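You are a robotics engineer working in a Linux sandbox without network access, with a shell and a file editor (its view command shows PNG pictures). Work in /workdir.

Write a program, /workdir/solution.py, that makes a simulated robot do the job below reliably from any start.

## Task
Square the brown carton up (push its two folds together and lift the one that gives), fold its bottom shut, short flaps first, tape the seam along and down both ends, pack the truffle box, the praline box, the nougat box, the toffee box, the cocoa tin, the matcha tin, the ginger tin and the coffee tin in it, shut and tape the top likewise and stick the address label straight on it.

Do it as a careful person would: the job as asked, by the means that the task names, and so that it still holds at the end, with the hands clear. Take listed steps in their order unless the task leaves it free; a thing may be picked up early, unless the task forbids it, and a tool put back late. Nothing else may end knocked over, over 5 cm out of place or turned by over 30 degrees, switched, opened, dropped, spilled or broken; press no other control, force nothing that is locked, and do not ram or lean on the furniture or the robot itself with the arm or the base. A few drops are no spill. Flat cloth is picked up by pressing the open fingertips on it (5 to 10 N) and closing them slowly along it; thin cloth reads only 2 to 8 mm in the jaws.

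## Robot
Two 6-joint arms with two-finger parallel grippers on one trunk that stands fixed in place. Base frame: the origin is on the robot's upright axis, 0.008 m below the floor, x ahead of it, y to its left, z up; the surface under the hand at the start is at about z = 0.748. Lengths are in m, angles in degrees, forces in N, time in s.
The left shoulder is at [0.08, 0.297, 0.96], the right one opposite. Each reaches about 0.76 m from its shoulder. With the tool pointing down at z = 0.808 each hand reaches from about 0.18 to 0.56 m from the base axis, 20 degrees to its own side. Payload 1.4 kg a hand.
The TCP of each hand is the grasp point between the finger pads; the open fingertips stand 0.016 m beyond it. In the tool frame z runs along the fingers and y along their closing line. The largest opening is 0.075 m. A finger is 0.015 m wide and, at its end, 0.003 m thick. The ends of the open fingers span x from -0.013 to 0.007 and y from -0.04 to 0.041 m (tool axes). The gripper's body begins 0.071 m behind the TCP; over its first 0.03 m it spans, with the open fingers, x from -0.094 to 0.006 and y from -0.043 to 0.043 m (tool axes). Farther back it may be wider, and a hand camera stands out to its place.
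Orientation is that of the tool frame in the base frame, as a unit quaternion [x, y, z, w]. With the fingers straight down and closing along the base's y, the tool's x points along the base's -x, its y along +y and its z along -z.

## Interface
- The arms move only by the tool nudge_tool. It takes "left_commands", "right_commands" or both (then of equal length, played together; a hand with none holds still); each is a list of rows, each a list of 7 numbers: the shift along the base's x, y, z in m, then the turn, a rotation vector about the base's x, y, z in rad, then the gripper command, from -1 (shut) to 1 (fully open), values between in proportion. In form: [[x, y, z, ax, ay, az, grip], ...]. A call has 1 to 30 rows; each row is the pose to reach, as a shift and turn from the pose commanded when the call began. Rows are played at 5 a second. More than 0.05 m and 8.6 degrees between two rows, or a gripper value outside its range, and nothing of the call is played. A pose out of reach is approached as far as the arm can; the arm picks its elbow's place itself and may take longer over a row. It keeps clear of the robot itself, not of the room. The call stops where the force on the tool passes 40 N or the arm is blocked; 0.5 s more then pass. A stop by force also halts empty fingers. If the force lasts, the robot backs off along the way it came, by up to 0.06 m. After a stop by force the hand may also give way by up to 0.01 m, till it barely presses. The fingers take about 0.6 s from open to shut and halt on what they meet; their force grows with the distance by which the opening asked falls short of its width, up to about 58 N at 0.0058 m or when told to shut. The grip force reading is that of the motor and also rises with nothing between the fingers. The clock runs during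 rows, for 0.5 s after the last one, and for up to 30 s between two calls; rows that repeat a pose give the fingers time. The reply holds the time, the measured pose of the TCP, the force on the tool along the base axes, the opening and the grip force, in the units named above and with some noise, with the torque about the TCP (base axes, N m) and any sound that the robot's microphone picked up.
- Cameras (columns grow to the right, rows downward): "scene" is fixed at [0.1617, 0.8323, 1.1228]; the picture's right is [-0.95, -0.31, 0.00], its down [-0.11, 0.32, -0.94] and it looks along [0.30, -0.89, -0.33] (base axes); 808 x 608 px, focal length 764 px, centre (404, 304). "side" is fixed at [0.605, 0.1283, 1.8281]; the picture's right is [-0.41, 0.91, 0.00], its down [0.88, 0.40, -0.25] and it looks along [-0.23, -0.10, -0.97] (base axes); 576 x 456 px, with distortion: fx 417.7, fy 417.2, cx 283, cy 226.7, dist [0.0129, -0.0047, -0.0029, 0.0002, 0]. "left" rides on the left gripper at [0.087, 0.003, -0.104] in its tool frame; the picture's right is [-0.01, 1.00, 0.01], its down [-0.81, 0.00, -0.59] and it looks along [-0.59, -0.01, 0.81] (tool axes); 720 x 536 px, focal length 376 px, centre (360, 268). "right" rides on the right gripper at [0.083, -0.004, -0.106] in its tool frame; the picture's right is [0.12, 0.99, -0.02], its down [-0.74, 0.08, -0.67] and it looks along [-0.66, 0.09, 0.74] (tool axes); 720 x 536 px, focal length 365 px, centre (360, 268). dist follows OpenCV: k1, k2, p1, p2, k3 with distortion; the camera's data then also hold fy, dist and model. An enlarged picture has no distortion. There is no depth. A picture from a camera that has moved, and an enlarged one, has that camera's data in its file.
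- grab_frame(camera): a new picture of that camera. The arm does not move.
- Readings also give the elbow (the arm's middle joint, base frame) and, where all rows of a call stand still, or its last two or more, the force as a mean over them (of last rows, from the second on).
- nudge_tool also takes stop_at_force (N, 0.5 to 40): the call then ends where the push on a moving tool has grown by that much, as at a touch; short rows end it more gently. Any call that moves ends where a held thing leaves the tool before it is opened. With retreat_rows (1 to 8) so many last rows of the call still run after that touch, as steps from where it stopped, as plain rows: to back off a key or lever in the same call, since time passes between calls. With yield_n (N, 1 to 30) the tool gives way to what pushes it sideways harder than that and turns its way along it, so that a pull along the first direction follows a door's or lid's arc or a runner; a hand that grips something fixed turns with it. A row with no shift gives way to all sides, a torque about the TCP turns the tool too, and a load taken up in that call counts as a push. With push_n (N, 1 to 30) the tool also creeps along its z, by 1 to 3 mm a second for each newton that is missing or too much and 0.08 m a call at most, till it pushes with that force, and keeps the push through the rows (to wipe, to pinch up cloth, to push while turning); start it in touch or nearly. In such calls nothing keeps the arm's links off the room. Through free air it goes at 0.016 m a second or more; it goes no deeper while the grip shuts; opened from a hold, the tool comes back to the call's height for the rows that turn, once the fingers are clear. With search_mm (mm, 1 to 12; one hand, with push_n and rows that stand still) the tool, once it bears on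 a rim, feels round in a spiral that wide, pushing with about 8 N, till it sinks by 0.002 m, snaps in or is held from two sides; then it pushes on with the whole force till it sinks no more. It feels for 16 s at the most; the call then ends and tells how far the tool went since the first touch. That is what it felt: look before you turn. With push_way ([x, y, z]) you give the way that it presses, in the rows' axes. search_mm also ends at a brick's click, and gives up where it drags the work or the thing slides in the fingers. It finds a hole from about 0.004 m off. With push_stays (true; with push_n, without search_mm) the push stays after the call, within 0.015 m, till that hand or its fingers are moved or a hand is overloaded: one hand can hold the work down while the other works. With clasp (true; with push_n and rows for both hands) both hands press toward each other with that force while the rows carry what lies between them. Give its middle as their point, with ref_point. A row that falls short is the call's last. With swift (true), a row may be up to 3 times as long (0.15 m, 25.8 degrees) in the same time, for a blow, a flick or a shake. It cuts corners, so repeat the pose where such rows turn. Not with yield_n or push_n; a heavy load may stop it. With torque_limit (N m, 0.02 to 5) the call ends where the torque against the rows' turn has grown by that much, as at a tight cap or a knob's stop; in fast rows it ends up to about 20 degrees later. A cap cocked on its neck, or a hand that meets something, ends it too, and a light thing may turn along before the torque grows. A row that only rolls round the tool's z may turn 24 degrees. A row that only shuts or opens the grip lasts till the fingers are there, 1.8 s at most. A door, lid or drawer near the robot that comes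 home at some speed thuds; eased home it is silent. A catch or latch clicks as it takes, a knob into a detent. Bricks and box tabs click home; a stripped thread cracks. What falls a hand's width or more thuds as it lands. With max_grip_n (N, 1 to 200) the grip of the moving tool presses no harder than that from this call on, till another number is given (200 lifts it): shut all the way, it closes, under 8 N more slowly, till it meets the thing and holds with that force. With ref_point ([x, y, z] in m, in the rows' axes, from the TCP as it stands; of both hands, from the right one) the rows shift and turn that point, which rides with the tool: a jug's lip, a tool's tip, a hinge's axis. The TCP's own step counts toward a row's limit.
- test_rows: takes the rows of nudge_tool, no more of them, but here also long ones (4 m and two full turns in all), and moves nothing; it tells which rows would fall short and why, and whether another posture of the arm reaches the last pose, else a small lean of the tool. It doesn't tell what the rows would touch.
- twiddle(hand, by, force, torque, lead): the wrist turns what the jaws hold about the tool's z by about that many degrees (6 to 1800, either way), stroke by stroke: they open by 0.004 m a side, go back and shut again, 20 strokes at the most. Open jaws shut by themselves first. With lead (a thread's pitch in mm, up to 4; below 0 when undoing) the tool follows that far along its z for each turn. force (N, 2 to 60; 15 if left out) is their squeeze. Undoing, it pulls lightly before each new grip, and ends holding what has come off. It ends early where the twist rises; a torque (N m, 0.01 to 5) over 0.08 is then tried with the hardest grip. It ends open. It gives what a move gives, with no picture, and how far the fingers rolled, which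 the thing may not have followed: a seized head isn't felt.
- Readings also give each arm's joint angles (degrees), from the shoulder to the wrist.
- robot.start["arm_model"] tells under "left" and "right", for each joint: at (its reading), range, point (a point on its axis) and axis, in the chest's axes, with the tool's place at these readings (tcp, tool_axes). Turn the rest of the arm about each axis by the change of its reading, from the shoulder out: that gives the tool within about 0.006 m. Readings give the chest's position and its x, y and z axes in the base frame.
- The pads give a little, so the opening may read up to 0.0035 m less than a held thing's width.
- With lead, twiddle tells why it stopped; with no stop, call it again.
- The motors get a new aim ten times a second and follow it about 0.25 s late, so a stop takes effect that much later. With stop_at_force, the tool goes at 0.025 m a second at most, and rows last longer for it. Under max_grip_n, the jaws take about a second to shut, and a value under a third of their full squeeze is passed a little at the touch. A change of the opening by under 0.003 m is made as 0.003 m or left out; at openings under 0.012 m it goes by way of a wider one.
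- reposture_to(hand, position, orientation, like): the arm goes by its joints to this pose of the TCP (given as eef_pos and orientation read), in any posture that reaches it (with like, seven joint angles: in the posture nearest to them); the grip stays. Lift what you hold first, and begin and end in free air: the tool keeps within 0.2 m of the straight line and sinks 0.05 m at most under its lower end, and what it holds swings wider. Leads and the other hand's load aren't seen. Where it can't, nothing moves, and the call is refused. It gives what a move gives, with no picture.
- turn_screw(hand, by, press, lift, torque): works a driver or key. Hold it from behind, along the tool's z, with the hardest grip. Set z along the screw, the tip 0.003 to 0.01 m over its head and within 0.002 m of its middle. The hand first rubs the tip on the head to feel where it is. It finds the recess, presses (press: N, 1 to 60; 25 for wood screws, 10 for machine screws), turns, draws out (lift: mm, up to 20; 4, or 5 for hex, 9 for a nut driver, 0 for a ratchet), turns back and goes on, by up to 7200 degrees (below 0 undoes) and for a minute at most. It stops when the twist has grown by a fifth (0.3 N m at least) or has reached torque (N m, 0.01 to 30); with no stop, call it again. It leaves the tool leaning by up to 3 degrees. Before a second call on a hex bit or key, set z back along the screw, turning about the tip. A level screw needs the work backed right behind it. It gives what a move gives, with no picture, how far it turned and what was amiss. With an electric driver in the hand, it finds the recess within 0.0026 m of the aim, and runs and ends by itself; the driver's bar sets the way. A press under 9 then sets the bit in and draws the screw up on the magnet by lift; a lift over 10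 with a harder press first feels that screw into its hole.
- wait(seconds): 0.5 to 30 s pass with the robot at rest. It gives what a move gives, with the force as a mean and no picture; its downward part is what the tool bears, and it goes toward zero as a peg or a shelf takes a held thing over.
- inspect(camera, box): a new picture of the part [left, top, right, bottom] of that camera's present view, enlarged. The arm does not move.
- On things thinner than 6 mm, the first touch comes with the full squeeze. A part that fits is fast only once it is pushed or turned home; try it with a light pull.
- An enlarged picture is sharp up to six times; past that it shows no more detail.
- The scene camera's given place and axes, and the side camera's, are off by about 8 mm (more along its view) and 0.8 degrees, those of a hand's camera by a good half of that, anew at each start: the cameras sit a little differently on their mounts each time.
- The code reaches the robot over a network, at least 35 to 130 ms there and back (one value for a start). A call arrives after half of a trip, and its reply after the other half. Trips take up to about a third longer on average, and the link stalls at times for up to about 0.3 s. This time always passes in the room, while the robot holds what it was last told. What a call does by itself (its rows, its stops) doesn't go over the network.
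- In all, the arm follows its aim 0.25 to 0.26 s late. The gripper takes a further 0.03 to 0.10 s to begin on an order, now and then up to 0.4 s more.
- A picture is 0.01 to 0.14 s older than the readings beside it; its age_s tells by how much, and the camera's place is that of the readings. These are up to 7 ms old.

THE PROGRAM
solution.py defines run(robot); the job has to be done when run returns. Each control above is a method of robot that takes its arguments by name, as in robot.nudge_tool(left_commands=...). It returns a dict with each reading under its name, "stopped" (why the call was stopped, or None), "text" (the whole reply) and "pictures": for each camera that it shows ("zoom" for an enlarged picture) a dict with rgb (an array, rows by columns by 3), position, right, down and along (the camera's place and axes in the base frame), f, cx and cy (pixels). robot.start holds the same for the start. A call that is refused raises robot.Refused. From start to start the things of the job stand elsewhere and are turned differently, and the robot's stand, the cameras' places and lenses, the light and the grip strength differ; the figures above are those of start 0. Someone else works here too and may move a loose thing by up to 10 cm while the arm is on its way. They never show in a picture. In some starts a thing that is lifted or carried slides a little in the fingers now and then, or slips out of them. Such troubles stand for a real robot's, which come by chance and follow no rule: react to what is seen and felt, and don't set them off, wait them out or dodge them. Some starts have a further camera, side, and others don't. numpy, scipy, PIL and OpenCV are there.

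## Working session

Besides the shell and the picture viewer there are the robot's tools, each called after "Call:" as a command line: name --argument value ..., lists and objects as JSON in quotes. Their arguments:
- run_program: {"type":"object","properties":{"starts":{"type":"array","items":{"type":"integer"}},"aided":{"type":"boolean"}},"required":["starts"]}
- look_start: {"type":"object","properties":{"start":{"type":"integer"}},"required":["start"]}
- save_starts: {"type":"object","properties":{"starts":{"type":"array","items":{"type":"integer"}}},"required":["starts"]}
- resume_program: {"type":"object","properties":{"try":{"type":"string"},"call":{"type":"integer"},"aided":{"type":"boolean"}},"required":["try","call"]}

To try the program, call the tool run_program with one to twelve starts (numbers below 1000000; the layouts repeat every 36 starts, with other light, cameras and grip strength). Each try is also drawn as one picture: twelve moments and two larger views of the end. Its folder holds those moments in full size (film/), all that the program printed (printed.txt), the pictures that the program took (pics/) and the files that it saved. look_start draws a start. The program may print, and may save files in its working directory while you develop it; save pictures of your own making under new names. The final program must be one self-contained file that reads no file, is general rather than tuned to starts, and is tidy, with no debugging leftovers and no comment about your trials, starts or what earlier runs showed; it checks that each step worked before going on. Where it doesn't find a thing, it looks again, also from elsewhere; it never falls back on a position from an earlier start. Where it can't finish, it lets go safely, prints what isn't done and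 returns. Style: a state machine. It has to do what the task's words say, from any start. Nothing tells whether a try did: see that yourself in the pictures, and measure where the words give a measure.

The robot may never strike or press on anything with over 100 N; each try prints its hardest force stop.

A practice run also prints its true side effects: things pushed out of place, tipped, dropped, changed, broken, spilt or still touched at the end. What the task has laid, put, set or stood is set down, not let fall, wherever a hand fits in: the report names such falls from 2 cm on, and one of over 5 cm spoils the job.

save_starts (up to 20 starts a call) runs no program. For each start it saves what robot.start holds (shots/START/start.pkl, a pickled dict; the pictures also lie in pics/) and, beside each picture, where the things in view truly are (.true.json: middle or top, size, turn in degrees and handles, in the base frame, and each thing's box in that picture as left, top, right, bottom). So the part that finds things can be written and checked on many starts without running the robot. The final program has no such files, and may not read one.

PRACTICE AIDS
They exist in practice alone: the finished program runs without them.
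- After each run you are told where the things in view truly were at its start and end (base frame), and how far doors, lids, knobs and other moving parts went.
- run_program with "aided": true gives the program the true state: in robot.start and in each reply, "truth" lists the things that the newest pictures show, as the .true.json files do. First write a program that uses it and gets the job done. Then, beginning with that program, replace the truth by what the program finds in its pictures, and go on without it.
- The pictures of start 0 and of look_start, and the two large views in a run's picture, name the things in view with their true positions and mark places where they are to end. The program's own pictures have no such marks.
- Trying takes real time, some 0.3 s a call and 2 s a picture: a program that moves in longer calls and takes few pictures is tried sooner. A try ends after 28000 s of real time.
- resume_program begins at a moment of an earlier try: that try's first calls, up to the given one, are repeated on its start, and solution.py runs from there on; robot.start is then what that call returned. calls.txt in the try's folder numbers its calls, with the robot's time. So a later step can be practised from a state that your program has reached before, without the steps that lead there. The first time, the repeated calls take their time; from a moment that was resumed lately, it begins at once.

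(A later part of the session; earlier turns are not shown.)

```bash
cd /workdir && wc solution.py src/*.py && cmp solution.py /tmp/solution_133.py && diff -r src /tmp/src_133 && echo same; ls runs | tail -20; df -h /workdir | tail -1
```

```text
  3103  20160 162981 solution.py
   315   1758  13235 src/1_core.py
   289   1699  14735 src/2_rig.py
   310   2152  17357 src/3_see.py
   190   1209   9426 src/4_things.py
    89    537   4080 src/5_carton.py
   379   3008  19488 src/6_plans.py
   270   1846  15522 src/7_cell.py
   412   2900  23955 src/8_moving.py
   530   3563  30786 src/90_work.py
   319   1488  14397 src/91_job.py
  6206  40320 325962 total
same
129_start430
130_start405
131_start23
132_start23
132_start418
132_start432
132_start441
132_start59
133_start612
133_start613
133_start614
133_start615
133_start616
133_start617
133_start618
133_start619
133_start620
133_start621
133_start622
133_start635
/dev/vda        252G   39G   43G  48% /
```

Call:
run_program --starts '[623,624,625,626,627,628,629,630,631,632,633,634]'

```text
start 623: the program ran to its end; ended at 1673 s after 978 calls; force stops 0; side effects: none; picture: runs/134_start623/film.png
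truly, at the start (base frame, m): brown carton middle [0.445, 0.038, 0.742], turned -58.0 degrees; truffle box middle [0.548, 0.347, 0.759], turned -94.0 degrees; brown carton inside top [0.407, 0.015, 0.824], turned -58.0 degrees; praline box middle [0.689, 0.426, 0.759], turned -59.0 degrees; nougat box middle [0.347, 0.268, 0.759], turned 143.0 degrees; toffee box middle [0.678, 0.21, 0.759], turned 73.0 degrees; cocoa tin middle [0.502, 0.237, 0.759], turned -22.0 degrees; matcha tin middle [0.703, 0.059, 0.759], turned 21.0 degrees; ginger tin middle [0.473, 0.487, 0.759], turned 123.0 degrees; coffee tin middle [0.608, 0.159, 0.759], turned 38.0 degrees; address label middle [0.676, -0.488, 0.816], turned -64.0 degrees; brown carton left bottom flap middle [0.352, 0.022, 0.749], turned to 0.0 degrees (shut 90.0, open 0.0); brown carton front bottom flap middle [0.367, -0.01, 0.742], turned to 0.0 degrees (shut 90.0, open 0.0); brown carton left wall middle [0.426, 0.068, 0.749], turned to 2.0 degrees (shut 90.0, open 0.0); brown carton back bottom flap middle [0.451, -0.146, 0.752], turned to 0.0 degrees (shut 90.0, open 0.0); brown carton left top flap middle [0.501, 0.114, 0.749], turned to 0.0 degrees (shut 90.0, open 0.0)
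truly, at the end (base frame, m): brown carton middle [0.43, -0.178, 0.793], turned 133.0 degrees; truffle box middle [0.462, -0.176, 0.764], turned 133.0 degrees; brown carton inside top [0.49, -0.122, 0.748], turned 133.0 degrees; praline box middle [0.512, -0.062, 0.765], turned 43.0 degrees; nougat box middle [0.428, -0.14, 0.765], turned -137.0 degrees; toffee box middle [0.545, -0.099, 0.765], turned -47.0 degrees; cocoa tin middle [0.461, -0.149, 0.801], turned -19.0 degrees; matcha tin middle [0.505, -0.135, 0.765], turned -22.0 degrees; ginger tin middle [0.516, -0.088, 0.801], turned -68.0 degrees; coffee tin middle [0.47, -0.1, 0.765], turned 176.0 degrees; address label middle [0.452, -0.152, 0.846], turned 43.0 degrees; brown carton front top flap middle [0.46, -0.15, 0.844], turned to 90.3 degrees (shut 90.0, open 0.0); brown carton left top flap middle [0.538, -0.177, 0.837], turned to 93.7 degrees (shut 90.0, open 0.0); brown carton left wall middle [0.567, -0.205, 0.793], turned to 87.6 degrees (shut 90.0, open 0.0); brown carton front bottom flap middle [0.46, -0.15, 0.742], turned to 90.0 degrees (shut 90.0, open 0.0); red tape gun middle [0.61, -0.307, 0.77], turned 5.0 degrees
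truly, parts that move: brown carton left bottom flap turns from 90 (shut) to 0 (open) degrees: 0 at the start, -0.2 to 155.1 on the way, 89.7 at the end; brown carton front bottom flap turns from 90 (shut) to 0 (open) degrees: 0 at the start, 0 to 90.4 on the way, 90 at the end; brown carton left wall turns from 90 (shut) to 0 (open) degrees: 2 at the start, 2 to 131.2 on the way, 87.6 at the end; brown carton back bottom flap turns from 90 (shut) to 0 (open) degrees: 0 at the start, -12.3 to 90.3 on the way, 90 at the end; brown carton left top flap turns from 90 (shut) to 0 (open) degrees: 0 at the start, -1.3 to 159.9 on the way, 93.7 at the end; brown carton right bottom flap turns from 90 (shut) to 0 (open) degrees: -0 at the start, -0.5 to 159.4 on the way, 89.7 at the end; brown carton back wall turns from 90 (shut) to 0 (open) degrees: 178 at the start, 85.3 to 178 on the way, 92.4 at the end; brown carton right wall turns from 90 (shut) to 0 (open) degrees: 2 at the start, 2 to 135 on the way, 87.6 at the end
prepare: the coffee tin was not where it had been
prepare: the left hand does not reach [0.696 0.06  0.769]
The carton is packed, taped and labelled.

start 624: the program ran to its end; ended at 1849 s after 1052 calls; force stops 0; side effects: none; picture: runs/134_start624/film.png
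truly, at the start (base frame, m): brown carton middle [0.379, 0.053, 0.742], turned -83.0 degrees; truffle box middle [0.455, 0.445, 0.759], turned -166.0 degrees; brown carton inside top [0.335, 0.047, 0.824], turned -83.0 degrees; praline box middle [0.591, 0.024, 0.759], turned -43.0 degrees; nougat box middle [0.401, 0.324, 0.759], turned -133.0 degrees; toffee box middle [0.54, 0.26, 0.759], turned 123.0 degrees; cocoa tin middle [0.328, 0.31, 0.759], turned -127.0 degrees; matcha tin middle [0.279, 0.258, 0.759], turned -133.0 degrees; ginger tin middle [0.392, 0.237, 0.759], turned -34.0 degrees; coffee tin middle [0.254, 0.455, 0.759], turned -88.0 degrees; address label middle [0.4, -0.512, 0.816], turned -47.0 degrees; label feeder middle [0.424, -0.489, 0.778], turned -47.0 degrees; red tape gun middle [0.478, -0.292, 0.77], turned -8.0 degrees; brown carton right bottom flap middle [0.315, -0.151, 0.745], turned to -0.0 degrees (shut 90.0, open 0.0); brown carton right wall middle [0.402, -0.141, 0.745], turned to 2.0 degrees (shut 90.0, open 0.0); brown carton back bottom flap middle [0.307, -0.117, 0.752], turned to 0.0 degrees (shut 90.0, open 0.0)
truly, at the end (base frame, m): brown carton middle [0.395, -0.162, 0.793], turned 133.0 degrees; truffle box middle [0.512, -0.085, 0.765], turned 134.0 degrees; brown carton inside top [0.455, -0.107, 0.749], turned 133.0 degrees; praline box middle [0.478, -0.048, 0.764], turned 44.0 degrees; nougat box middle [0.396, -0.126, 0.765], turned 43.0 degrees; toffee box middle [0.429, -0.162, 0.765], turned -137.0 degrees; cocoa tin middle [0.487, -0.079, 0.801], turned 85.0 degrees; matcha tin middle [0.439, -0.085, 0.765], turned -56.0 degrees; ginger tin middle [0.424, -0.134, 0.801], turned 86.0 degrees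; coffee tin middle [0.471, -0.122, 0.765], turned 164.0 degrees; address label middle [0.421, -0.136, 0.846], turned 43.0 degrees; label feeder middle [0.424, -0.489, 0.778], turned -46.0 degrees; red tape gun middle [0.49, -0.301, 0.77], turned -8.0 degrees; brown carton front top flap middle [0.425, -0.134, 0.844], turned to 90.3 degrees (shut 90.0, open 0.0); brown carton left top flap middle [0.504, -0.161, 0.839], turned to 91.8 degrees (shut 90.0, open 0.0); brown carton left wall middle [0.532, -0.19, 0.793], turned to 87.7 degrees (shut 90.0, open 0.0)
truly, parts that move: brown carton right bottom flap turns from 90 (shut) to 0 (open) degrees: -0 at the start, -0.1 to 160.4 on the way, 89.8 at the end; brown carton right wall turns from 90 (shut) to 0 (open) degrees: 2 at the start, 2 to 128.3 on the way, 87.7 at the end; brown carton back bottom flap turns from 90 (shut) to 0 (open) degrees: 0 at the start, -10.7 to 90.4 on the way, 90 at the end; brown carton back wall turns from 90 (shut) to 0 (open) degrees: 178 at the start, 86.2 to 178 on the way, 92.4 at the end; brown carton front bottom flap turns from 90 (shut) to 0 (open) degrees: 0 at the start, 0 to 90.4 on the way, 90 at the end; brown carton back top flap turns from 90 (shut) to 0 (open) degrees: 0 at the start, -9.7 to 90.3 on the way, 90.3 at the end; brown carton left bottom flap turns from 90 (shut) to 0 (open) degrees: 0 at the start, 0 to 160.4 on the way, 89.7 at the end; brown carton left wall turns from 90 (shut) to 0 (open) degrees: 2 at the start, 2 to 135 on the way, 87.7 at the end
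pack: the toffee box was not where it had been
pack: the cocoa tin slipped from the jaws
pack: the ginger tin slipped from the jaws
The carton is packed, taped and labelled.

start 625: the program ran to its end; ended at 2403 s after 1366 calls; force stops 0; side effects: none; picture: runs/134_start625/film.png
truly, at the start (base frame, m): brown carton middle [0.472, 0.016, 0.739], turned -73.0 degrees; truffle box middle [0.499, 0.23, 0.755], turned -81.0 degrees; brown carton inside top [0.43, 0.003, 0.821], turned -73.0 degrees; praline box middle [0.59, 0.281, 0.755], turned 136.0 degrees; nougat box middle [0.77, 0.293, 0.755], turned -176.0 degrees; toffee box middle [0.419, 0.4, 0.755], turned -65.0 degrees; cocoa tin middle [0.416, 0.32, 0.756], turned 113.0 degrees; matcha tin middle [0.372, 0.225, 0.756], turned 33.0 degrees; ginger tin middle [0.636, 0.391, 0.756], turned -43.0 degrees; coffee tin middle [0.685, 0.083, 0.756], turned -105.0 degrees; address label middle [0.48, -0.481, 0.813], turned -77.0 degrees; label feeder middle [0.512, -0.474, 0.775], turned -77.0 degrees; red tape gun middle [0.554, -0.321, 0.766], turned 22.0 degrees; brown carton right bottom flap middle [0.446, -0.196, 0.742], turned to -0.0 degrees (shut 90.0, open 0.0); brown carton back bottom flap middle [0.432, -0.164, 0.749], turned to 0.0 degrees (shut 90.0, open 0.0); brown carton left bottom flap middle [0.378, 0.024, 0.746], turned to 0.0 degrees (shut 90.0, open 0.0)
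truly, at the end (base frame, m): brown carton middle [0.539, -0.055, 0.79], turned -47.0 degrees; truffle box middle [0.423, -0.133, 0.762], turned 43.0 degrees; brown carton inside top [0.479, -0.111, 0.745], turned -47.0 degrees; praline box middle [0.456, -0.17, 0.761], turned 43.0 degrees; nougat box middle [0.505, -0.055, 0.761], turned -137.0 degrees; toffee box middle [0.539, -0.092, 0.761], turned -137.0 degrees; cocoa tin middle [0.464, -0.094, 0.762], turned -117.0 degrees; matcha tin middle [0.511, -0.083, 0.798], turned -76.0 degrees; ginger tin middle [0.498, -0.13, 0.762], turned -95.0 degrees; coffee tin middle [0.456, -0.142, 0.798], turned -22.0 degrees; address label middle [0.443, -0.14, 0.842], turned 44.0 degrees; label feeder middle [0.512, -0.474, 0.775], turned -77.0 degrees; brown carton back wall middle [0.424, -0.171, 0.79], turned to 92.4 degrees (shut 90.0, open 0.0); brown carton back top flap middle [0.454, -0.144, 0.84], turned to 90.3 degrees (shut 90.0, open 0.0); red tape gun middle [0.551, -0.321, 0.766], turned 23.0 degrees; brown carton right top flap middle [0.532, -0.17, 0.835], turned to 92.1 degrees (shut 90.0, open 0.0)
truly, parts that move: brown carton right bottom flap turns from 90 (shut) to 0 (open) degrees: -0 at the start, -0.5 to 158.4 on the way, 89.7 at the end; brown carton back bottom flap turns from 90 (shut) to 0 (open) degrees: 0 at the start, -11.4 to 90.3 on the way, 90 at the end; brown carton left bottom flap turns from 90 (shut) to 0 (open) degrees: 0 at the start, 0 to 153.8 on the way, 89.7 at the end; brown carton front bottom flap turns from 90 (shut) to 0 (open) degrees: 0 at the start, 0 to 90.3 on the way, 90 at the end; brown carton back wall turns from 90 (shut) to 0 (open) degrees: 178 at the start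, 76.3 to 178 on the way, 92.4 at the end; brown carton left wall turns from 90 (shut) to 0 (open) degrees: 2 at the start, 2 to 128.1 on the way, 87.6 at the end; brown carton left top flap turns from 90 (shut) to 0 (open) degrees: 0 at the start, -0.3 to 163 on the way, 94.7 at the end; brown carton right wall turns from 90 (shut) to 0 (open) degrees: 2 at the start, 2 to 135 on the way, 87.6 at the end
tape: the tape gun slid in the jaws
tape: the tape gun slid in the jaws
tape: the tape gun slid in the jaws
tape: the tape gun slid in the jaws
tape: the tape gun slid in the jaws
tape: the tape gun slid in the jaws
tape: the tape gun slid in the jaws
pack: the nougat box has shifted
tape: the tape gun slid in the jaws
The carton is packed, taped and labelled.

start 626: the program ran to its end; ended at 2030 s after 1202 calls; force stops 0; side effects: none; picture: runs/134_start626/film.png
truly, at the start (base frame, m): brown carton middle [0.361, -0.04, 0.734], turned -95.0 degrees; truffle box middle [0.33, 0.179, 0.75], turned -170.0 degrees; brown carton inside top [0.317, -0.037, 0.816], turned -95.0 degrees; praline box middle [0.5, 0.298, 0.75], turned 22.0 degrees; nougat box middle [0.629, 0.146, 0.75], turned 110.0 degrees; toffee box middle [0.556, 0.201, 0.75], turned 126.0 degrees; cocoa tin middle [0.455, 0.203, 0.751], turned 30.0 degrees; matcha tin middle [0.408, 0.385, 0.751], turned -54.0 degrees; ginger tin middle [0.581, -0.011, 0.751], turned -101.0 degrees; coffee tin middle [0.458, 0.124, 0.751], turned 52.0 degrees; address label middle [0.329, -0.555, 0.807], turned -100.0 degrees; brown carton left bottom flap middle [0.277, 0.002, 0.741], turned to 0.0 degrees (shut 90.0, open 0.0); brown carton front bottom flap middle [0.27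, -0.033, 0.734], turned to 0.0 degrees (shut 90.0, open 0.0); brown carton left wall middle [0.364, -0.005, 0.741], turned to 2.0 degrees (shut 90.0, open 0.0); brown carton back bottom flap middle [0.257, -0.192, 0.744], turned to 0.0 degrees (shut 90.0, open 0.0); brown carton back wall middle [0.348, -0.2, 0.744], turned to 178.0 degrees (shut 90.0, open 0.0)
truly, at the end (base frame, m): brown carton middle [0.533, -0.061, 0.785], turned -66.0 degrees; truffle box middle [0.498, -0.052, 0.756], turned -64.0 degrees; brown carton inside top [0.458, -0.094, 0.74], turned -66.0 degrees; praline box middle [0.521, -0.096, 0.756], turned -64.0 degrees; nougat box middle [0.406, -0.096, 0.756], turned -156.0 degrees; toffee box middle [0.419, -0.145, 0.756], turned 24.0 degrees; cocoa tin middle [0.449, -0.072, 0.757], turned 143.0 degrees; matcha tin middle [0.42, -0.112, 0.793], turned 35.0 degrees; ginger tin middle [0.466, -0.119, 0.757], turned -171.0 degrees; coffee tin middle [0.493, -0.082, 0.793], turned -40.0 degrees; address label middle [0.419, -0.113, 0.837], turned 22.0 degrees; label feeder middle [0.361, -0.561, 0.77], turned -100.0 degrees; red tape gun middle [0.479, -0.386, 0.761], turned -18.0 degrees; brown carton right wall middle [0.506, -0.204, 0.785], turned to 87.6 degrees (shut 90.0, open 0.0); brown carton back top flap middle [0.423, -0.116, 0.835], turned to 90.3 degrees (shut 90.0, open 0.0); brown carton back wall middle [0.386, -0.132, 0.785], turned to 92.4 degrees (shut 90.0, open 0.0)
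truly, parts that move: brown carton left bottom flap turns from 90 (shut) to 0 (open) degrees: 0 at the start, 0 to 158.4 on the way, 89.7 at the end; brown carton front bottom flap turns from 90 (shut) to 0 (open) degrees: 0 at the start, -0.2 to 90.3 on the way, 90.1 at the end; brown carton left wall turns from 90 (shut) to 0 (open) degrees: 2 at the start, 2 to 129.1 on the way, 87.6 at the end; brown carton back bottom flap turns from 90 (shut) to 0 (open) degrees: 0 at the start, -15.3 to 90.4 on the way, 90 at the end; brown carton back wall turns from 90 (shut) to 0 (open) degrees: 178 at the start, 86 to 178 on the way, 92.4 at the end; brown carton back top flap turns from 90 (shut) to 0 (open) degrees: 0 at the start, -1.5 to 90.4 on the way, 90.3 at the end; brown carton left top flap turns from 90 (shut) to 0 (open) degrees: 0 at the start, -0.5 to 164.2 on the way, 95.3 at the end; brown carton right bottom flap turns from 90 (shut) to 0 (open) degrees: -0 at the start, -0.5 to 163 on the way, 89.7 at the end
square: the folds did not give
pack: something lies where the nougat box is to go
pack: something lies where the cocoa tin is to go
pack: the coffee tin slipped from the jaws
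The carton is packed, taped and labelled.

start 627: the program ran to its end; ended at 1926 s after 1169 calls; force stops 0; side effects: none; picture: runs/134_start627/film.png
truly, at the start (base frame, m): brown carton middle [0.489, 0.029, 0.735], turned -80.0 degrees; truffle box middle [0.711, 0.058, 0.752], turned 112.0 degrees; brown carton inside top [0.445, 0.021, 0.817], turned -80.0 degrees; praline box middle [0.601, 0.381, 0.752], turned 154.0 degrees; nougat box middle [0.51, 0.219, 0.752], turned -12.0 degrees; toffee box middle [0.386, 0.269, 0.752], turned -41.0 degrees; cocoa tin middle [0.695, 0.206, 0.752], turned -115.0 degrees; matcha tin middle [0.776, 0.199, 0.752], turned 170.0 degrees; ginger tin middle [0.421, 0.415, 0.752], turned -55.0 degrees; coffee tin middle [0.481, 0.341, 0.752], turned 147.0 degrees; address label middle [0.571, -0.491, 0.809], turned -83.0 degrees; brown carton left bottom flap middle [0.397, 0.048, 0.742], turned to 0.0 degrees (shut 90.0, open 0.0); brown carton front bottom flap middle [0.399, 0.013, 0.735], turned to 0.0 degrees (shut 90.0, open 0.0); brown carton back bottom flap middle [0.428, -0.144, 0.745], turned to 0.0 degrees (shut 90.0, open 0.0); brown carton left wall middle [0.483, 0.064, 0.742], turned to 2.0 degrees (shut 90.0, open 0.0); brown carton right bottom flap middle [0.438, -0.178, 0.738], turned to -0.0 degrees (shut 90.0, open 0.0)
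truly, at the end (base frame, m): brown carton middle [0.424, -0.215, 0.786], turned 145.0 degrees; truffle box middle [0.479, -0.086, 0.757], turned -123.0 degrees; brown carton inside top [0.471, -0.148, 0.742], turned 145.0 degrees; praline box middle [0.457, -0.208, 0.758], turned 55.0 degrees; nougat box middle [0.52, -0.114, 0.758], turned -123.0 degrees; toffee box middle [0.417, -0.18, 0.758], turned 55.0 degrees; cocoa tin middle [0.496, -0.118, 0.794], turned -171.0 degrees; matcha tin middle [0.447, -0.181, 0.794], turned 27.0 degrees; coffee tin middle [0.486, -0.16, 0.758], turned 114.0 degrees; address label middle [0.486, -0.119, 0.838], turned 56.0 degrees; brown carton front top flap middle [0.447, -0.182, 0.837], turned to 90.3 degrees (shut 90.0, open 0.0); brown carton left top flap middle [0.53, -0.191, 0.829], turned to 95.3 degrees (shut 90.0, open 0.0); brown carton right top flap middle [0.406, -0.102, 0.831], turned to 92.7 degrees (shut 90.0, open 0.0); label feeder middle [0.603, -0.487, 0.771], turned -83.0 degrees; brown carton front bottom flap middle [0.447, -0.182, 0.735], turned to 90.0 degrees (shut 90.0, open 0.0); brown carton left wall middle [0.564, -0.213, 0.786], turned to 87.6 degrees (shut 90.0, open 0.0)
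truly, parts that move: brown carton left bottom flap turns from 90 (shut) to 0 (open) degrees: 0 at the start, 0 to 157.6 on the way, 89.7 at the end; brown carton front bottom flap turns from 90 (shut) to 0 (open) degrees: 0 at the start, -1 to 90.3 on the way, 90 at the end; brown carton back bottom flap turns from 90 (shut) to 0 (open) degrees: 0 at the start, -16.4 to 90.4 on the way, 90 at the end; brown carton left wall turns from 90 (shut) to 0 (open) degrees: 2 at the start, 2 to 128.7 on the way, 87.6 at the end; brown carton right bottom flap turns from 90 (shut) to 0 (open) degrees: -0 at the start, -0.6 to 159.8 on the way, 89.8 at the end; brown carton back wall turns from 90 (shut) to 0 (open) degrees: 178 at the start, 85.2 to 178 on the way, 92.4 at the end; brown carton right wall turns from 90 (shut) to 0 (open) degrees: 2 at the start, 2 to 135 on the way, 87.6 at the end; brown carton left top flap turns from 90 (shut) to 0 (open) degrees: 0 at the start, -1.6 to 164.8 on the way, 95.3 at the end
pack: the truffle box has shifted
pack: something lies where the cocoa tin is to go
The carton is packed, taped and labelled.

start 628: the program ran to its end; ended at 1692 s after 992 calls; force stops 0; side effects: none; picture: runs/134_start628/film.png
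truly, at the start (base frame, m): brown carton middle [0.524, 0.122, 0.732], turned -88.0 degrees; truffle box middle [0.633, 0.481, 0.748], turned 115.0 degrees; brown carton inside top [0.479, 0.12, 0.814], turned -88.0 degrees; praline box middle [0.325, 0.273, 0.748], turned 4.0 degrees; nougat box middle [0.494, 0.364, 0.748], turned -11.0 degrees; toffee box middle [0.394, 0.357, 0.748], turned 31.0 degrees; cocoa tin middle [0.636, 0.35, 0.749], turned 40.0 degrees; matcha tin middle [0.447, 0.525, 0.749], turned 150.0 degrees; ginger tin middle [0.331, 0.178, 0.749], turned 91.0 degrees; coffee tin middle [0.318, 0.484, 0.749], turned -8.0 degrees; address label middle [0.513, -0.418, 0.805], turned -68.0 degrees; brown carton back bottom flap middle [0.438, -0.041, 0.741], turned to 0.0 degrees (shut 90.0, open 0.0); brown carton right bottom flap middle [0.443, -0.076, 0.735], turned to -0.0 degrees (shut 90.0, open 0.0); brown carton front bottom flap middle [0.433, 0.119, 0.732], turned to 0.0 degrees (shut 90.0, open 0.0); brown carton left bottom flap middle [0.435, 0.154, 0.739], turned to 0.0 degrees (shut 90.0, open 0.0); brown carton back wall middle [0.529, -0.038, 0.741], turned to 178.0 degrees (shut 90.0, open 0.0)
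truly, at the end (base frame, m): brown carton middle [0.5, -0.094, 0.783], turned 133.0 degrees; truffle box middle [0.579, 0.025, 0.754], turned -137.0 degrees; brown carton inside top [0.559, -0.038, 0.738], turned 133.0 degrees; praline box middle [0.494, -0.051, 0.755], turned 133.0 degrees; nougat box middle [0.527, -0.087, 0.753], turned -137.0 degrees; toffee box middle [0.612, -0.012, 0.754], turned -47.0 degrees; cocoa tin middle [0.575, -0.051, 0.754], turned 3.0 degrees; matcha tin middle [0.53, -0.067, 0.791], turned 141.0 degrees; ginger tin middle [0.588, -0.011, 0.79], turned 14.0 degrees; coffee tin middle [0.539, -0.017, 0.755], turned 127.0 degrees; address label middle [0.525, -0.067, 0.835], turned 43.0 degrees; label feeder middle [0.544, -0.406, 0.768], turned -68.0 degrees; red tape gun middle [0.474, -0.232, 0.759], turned 3.0 degrees
truly, parts that move: brown carton back bottom flap turns from 90 (shut) to 0 (open) degrees: 0 at the start, -10.8 to 90.3 on the way, 90 at the end; brown carton right bottom flap turns from 90 (shut) to 0 (open) degrees: -0 at the start, -0.1 to 154.2 on the way, 89.7 at the end; brown carton front bottom flap turns from 90 (shut) to 0 (open) degrees: 0 at the start, 0 to 90.3 on the way, 90 at the end; brown carton left bottom flap turns from 90 (shut) to 0 (open) degrees: 0 at the start, 0 to 158.4 on the way, 89.7 at the end; brown carton back wall turns from 90 (shut) to 0 (open) degrees: 178 at the start, 84.9 to 178 on the way, 92.4 at the end; brown carton left wall turns from 90 (shut) to 0 (open) degrees: 2 at the start, 2 to 135 on the way, 87.6 at the end; brown carton right wall turns from 90 (shut) to 0 (open) degrees: 2 at the start, 2 to 131.4 on the way, 87.6 at the end; brown carton right top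 flap turns from 90 (shut) to 0 (open) degrees: -0 at the start, -0 to 159.8 on the way, 90.9 at the end
pack: the coffee tin slipped from the jaws
tape: the tape gun slid in the jaws
The carton is packed, taped and labelled.

start 629: the program ran to its end; ended at 1666 s after 993 calls; force stops 0; side effects: none; picture: runs/134_start629/film.png
truly, at the start (base frame, m): brown carton middle [0.413, 0.167, 0.748], turned -93.0 degrees; truffle box middle [0.431, 0.367, 0.765], turned 62.0 degrees; brown carton inside top [0.369, 0.169, 0.83], turned -93.0 degrees; praline box middle [0.475, 0.581, 0.765], turned -74.0 degrees; nougat box middle [0.336, 0.454, 0.765], turned 69.0 degrees; toffee box middle [0.558, 0.425, 0.765], turned 17.0 degrees; cocoa tin middle [0.62, 0.54, 0.765], turned 155.0 degrees; matcha tin middle [0.289, 0.508, 0.765], turned -33.0 degrees; ginger tin middle [0.623, 0.29, 0.765], turned -167.0 degrees; coffee tin middle [0.443, 0.471, 0.765], turned 75.0 degrees; address label middle [0.5, -0.354, 0.822], turned -88.0 degrees; brown carton back bottom flap middle [0.315, 0.011, 0.758], turned to 0.0 degrees (shut 90.0, open 0.0); brown carton right bottom flap middle [0.317, -0.024, 0.751], turned to -0.0 degrees (shut 90.0, open 0.0); brown carton back wall middle [0.406, 0.007, 0.758], turned to 178.0 degrees (shut 90.0, open 0.0); brown carton front bottom flap middle [0.322, 0.171, 0.748], turned to 0.0 degrees (shut 90.0, open 0.0); brown carton left bottom flap middle [0.327, 0.206, 0.755], turned to 0.0 degrees (shut 90.0, open 0.0)
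truly, at the end (base frame, m): brown carton middle [0.382, -0.132, 0.799], turned 135.0 degrees; praline box middle [0.497, -0.054, 0.771], turned 135.0 degrees; nougat box middle [0.462, -0.018, 0.77], turned 135.0 degrees; toffee box middle [0.418, -0.133, 0.771], turned 46.0 degrees; cocoa tin middle [0.457, -0.091, 0.771], turned 108.0 degrees; matcha tin middle [0.423, -0.056, 0.771], turned 107.0 degrees; ginger tin middle [0.471, -0.049, 0.807], turned 126.0 degrees; coffee tin middle [0.417, -0.107, 0.807], turned 123.0 degrees; address label middle [0.413, -0.107, 0.852], turned 45.0 degrees; label feeder middle [0.533, -0.352, 0.784], turned -88.0 degrees; brown carton front top flap middle [0.411, -0.104, 0.85], turned to 90.3 degrees (shut 90.0, open 0.0); brown carton left top flap middle [0.49, -0.128, 0.841], turned to 96.2 degrees (shut 90.0, open 0.0); brown carton left wall middle [0.52, -0.156, 0.799], turned to 87.6 degrees (shut 90.0, open 0.0); brown carton front bottom flap middle [0.411, -0.104, 0.748], turned to 90.0 degrees (shut 90.0, open 0.0); brown carton left bottom flap middle [0.49, -0.128, 0.752], turned to 89.7 degrees (shut 90.0, open 0.0); brown carton back top flap middle [0.465, -0.042, 0.85], turned to 90.3 degrees (shut 90.0, open 0.0)
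truly, parts that move: brown carton back bottom flap turns from 90 (shut) to 0 (open) degrees: 0 at the start, -8.7 to 90.4 on the way, 90 at the end; brown carton right bottom flap turns from 90 (shut) to 0 (open) degrees: -0 at the start, -0.3 to 163.1 on the way, 89.7 at the end; brown carton back wall turns from 90 (shut) to 0 (open) degrees: 178 at the start, 49.1 to 178 on the way, 92.4 at the end; brown carton front bottom flap turns from 90 (shut) to 0 (open) degrees: 0 at the start, -0.7 to 90.3 on the way, 90 at the end; brown carton left bottom flap turns from 90 (shut) to 0 (open) degrees: 0 at the start, 0 to 154.1 on the way, 89.7 at the end; brown carton back top flap turns from 90 (shut) to 0 (open) degrees: 0 at the start, -1.4 to 90.4 on the way, 90.3 at the end; brown carton right wall turns from 90 (shut) to 0 (open) degrees: 2 at the start, 2 to 134.8 on the way, 87.6 at the end; brown carton right top flap turns from 90 (shut) to 0 (open) degrees: -0 at the start, -0.1 to 166.5 on the way, 93.3 at the end
pack: the nougat box was not where it had been
The carton is packed, taped and labelled.

start 630: the program ran to its end; ended at 1562 s after 932 calls; force stops 0; side effects: none; picture: runs/134_start630/film.png
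truly, at the start (base frame, m): brown carton middle [0.442, 0.023, 0.745], turned -84.0 degrees; truffle box middle [0.652, 0.363, 0.761], turned 21.0 degrees; brown carton inside top [0.397, 0.019, 0.826], turned -84.0 degrees; praline box middle [0.315, 0.267, 0.761], turned -94.0 degrees; nougat box middle [0.591, 0.239, 0.761], turned -50.0 degrees; toffee box middle [0.339, 0.345, 0.761], turned -179.0 degrees; cocoa tin middle [0.359, 0.438, 0.761], turned -59.0 degrees; matcha tin middle [0.484, 0.328, 0.761], turned 76.0 degrees; ginger tin middle [0.422, 0.436, 0.761], turned -155.0 degrees; coffee tin middle [0.638, 0.085, 0.761], turned 37.0 degrees; address label middle [0.461, -0.463, 0.818], turned -91.0 degrees; red tape gun middle [0.453, -0.325, 0.772], turned 14.0 degrees; label feeder middle [0.494, -0.464, 0.78], turned -91.0 degrees; brown carton right bottom flap middle [0.373, -0.179, 0.748], turned to -0.0 degrees (shut 90.0, open 0.0); brown carton back bottom flap middle [0.366, -0.145, 0.754], turned to 0.0 degrees (shut 90.0, open 0.0); brown carton left bottom flap middle [0.351, 0.05, 0.751], turned to 0.0 degrees (shut 90.0, open 0.0)
truly, at the end (base frame, m): brown carton middle [0.564, -0.06, 0.795], turned -44.0 degrees; truffle box middle [0.567, -0.098, 0.767], turned -43.0 degrees; brown carton inside top [0.508, -0.12, 0.751], turned -44.0 degrees; praline box middle [0.531, -0.063, 0.767], turned -43.0 degrees; nougat box middle [0.489, -0.18, 0.767], turned -133.0 degrees; toffee box middle [0.453, -0.146, 0.767], turned -43.0 degrees; cocoa tin middle [0.491, -0.105, 0.767], turned 77.0 degrees; matcha tin middle [0.487, -0.157, 0.803], turned 126.0 degrees; coffee tin middle [0.528, -0.138, 0.767], turned -12.0 degrees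; address label middle [0.48, -0.159, 0.848], turned 45.0 degrees; label feeder middle [0.494, -0.464, 0.78], turned -91.0 degrees; red tape gun middle [0.45, -0.327, 0.772], turned 15.0 degrees; brown carton back wall middle [0.456, -0.183, 0.795], turned to 92.3 degrees (shut 90.0, open 0.0); brown carton back top flap middle [0.484, -0.154, 0.846], turned to 90.5 degrees (shut 90.0, open 0.0); brown carton right top flap middle [0.565, -0.176, 0.835], turned to 100.7 degrees (shut 90.0, open 0.0); brown carton back bottom flap middle [0.484, -0.154, 0.745], turned to 90.0 degrees (shut 90.0, open 0.0)
truly, parts that move: brown carton right bottom flap turns from 90 (shut) to 0 (open) degrees: -0 at the start, -0.1 to 154.6 on the way, 89.7 at the end; brown carton back bottom flap turns from 90 (shut) to 0 (open) degrees: 0 at the start, -14.2 to 90.3 on the way, 90 at the end; brown carton left bottom flap turns from 90 (shut) to 0 (open) degrees: 0 at the start, 0 to 159 on the way, 89.7 at the end; brown carton back wall turns from 90 (shut) to 0 (open) degrees: 178 at the start, 85.8 to 178 on the way, 92.3 at the end; brown carton front bottom flap turns from 90 (shut) to 0 (open) degrees: 0 at the start, 0 to 90.3 on the way, 90 at the end; brown carton right wall turns from 90 (shut) to 0 (open) degrees: 2 at the start, 2 to 129.7 on the way, 87.7 at the end; brown carton left wall turns from 90 (shut) to 0 (open) degrees: 2 at the start, 2 to 135 on the way, 87.7 at the end; brown carton left top flap turns from 90 (shut) to 0 (open) degrees: 0 at the start, -0.8 to 168.8 on the way, 97.6 at the end
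The carton is packed, taped and labelled.

start 631: the program ran to its end; ended at 1851 s after 1084 calls; force stops 0; side effects: none; picture: runs/134_start631/film.png
truly, at the start (base frame, m): brown carton middle [0.384, 0.155, 0.744], turned -73.0 degrees; truffle box middle [0.269, 0.327, 0.76], turned -170.0 degrees; brown carton inside top [0.342, 0.141, 0.826], turned -73.0 degrees; praline box middle [0.608, 0.138, 0.76], turned -50.0 degrees; nougat box middle [0.555, 0.471, 0.76], turned 29.0 degrees; toffee box middle [0.468, 0.406, 0.76], turned 89.0 degrees; cocoa tin middle [0.269, 0.423, 0.761], turned -67.0 degrees; matcha tin middle [0.29, 0.534, 0.761], turned -170.0 degrees; ginger tin middle [0.627, 0.274, 0.761], turned 98.0 degrees; coffee tin middle [0.348, 0.401, 0.761], turned -29.0 degrees; address label middle [0.435, -0.362, 0.818], turned -90.0 degrees; brown carton back bottom flap middle [0.345, -0.025, 0.754], turned to 0.0 degrees (shut 90.0, open 0.0); brown carton right bottom flap middle [0.36, -0.058, 0.747], turned to -0.0 degrees (shut 90.0, open 0.0); brown carton front bottom flap middle [0.297, 0.127, 0.744], turned to 0.0 degrees (shut 90.0, open 0.0); brown carton back wall middle [0.432, 0.002, 0.754], turned to 178.0 degrees (shut 90.0, open 0.0); brown carton left bottom flap middle [0.291, 0.162, 0.751], turned to 0.0 degrees (shut 90.0, open 0.0)
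truly, at the end (base frame, m): brown carton middle [0.575, -0.004, 0.795], turned -42.0 degrees; truffle box middle [0.545, -0.011, 0.766], turned -131.0 degrees; brown carton inside top [0.521, -0.065, 0.75], turned -42.0 degrees; praline box middle [0.467, -0.093, 0.767], turned 48.0 degrees; nougat box middle [0.582, -0.044, 0.767], turned -41.0 degrees; toffee box middle [0.504, -0.126, 0.766], turned 48.0 degrees; cocoa tin middle [0.507, -0.049, 0.767], turned 2.0 degrees; matcha tin middle [0.554, -0.036, 0.803], turned 126.0 degrees; ginger tin middle [0.496, -0.098, 0.803], turned -150.0 degrees; coffee tin middle [0.543, -0.083, 0.767], turned -70.0 degrees; address label middle [0.496, -0.104, 0.847], turned 49.0 degrees; label feeder middle [0.468, -0.362, 0.78], turned -90.0 degrees; red tape gun middle [0.418, -0.238, 0.771], turned 14.0 degrees; brown carton back wall middle [0.471, -0.13, 0.795], turned to 92.4 degrees (shut 90.0, open 0.0); brown carton back top flap middle [0.498, -0.1, 0.845], turned to 90.2 degrees (shut 90.0, open 0.0); brown carton right top flap middle [0.579, -0.119, 0.842], turned to 90.0 degrees (shut 90.0, open 0.0)
truly, parts that move: brown carton back bottom flap turns from 90 (shut) to 0 (open) degrees: 0 at the start, -14.1 to 90.3 on the way, 90 at the end; brown carton right bottom flap turns from 90 (shut) to 0 (open) degrees: -0 at the start, -0.2 to 153.7 on the way, 89.7 at the end; brown carton front bottom flap turns from 90 (shut) to 0 (open) degrees: 0 at the start, -1.1 to 90.3 on the way, 90 at the end; brown carton back wall turns from 90 (shut) to 0 (open) degrees: 178 at the start, 86.9 to 178 on the way, 92.4 at the end; brown carton left bottom flap turns from 90 (shut) to 0 (open) degrees: 0 at the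 start, -0.2 to 157.6 on the way, 89.7 at the end; brown carton right top flap turns from 90 (shut) to 0 (open) degrees: -0 at the start, -1.3 to 157.5 on the way, 90 at the end; brown carton left wall turns from 90 (shut) to 0 (open) degrees: 2 at the start, 2 to 135 on the way, 87.6 at the end; brown carton left top flap turns from 90 (shut) to 0 (open) degrees: 0 at the start, -0.6 to 164.1 on the way, 93.6 at the end
tape: the roller left its course
The tape is missing in places.
The carton is packed, taped and labelled.

start 632: the program ran to its end; ended at 1724 s after 1023 calls; force stops 0; side effects: none; picture: runs/134_start632/film.png
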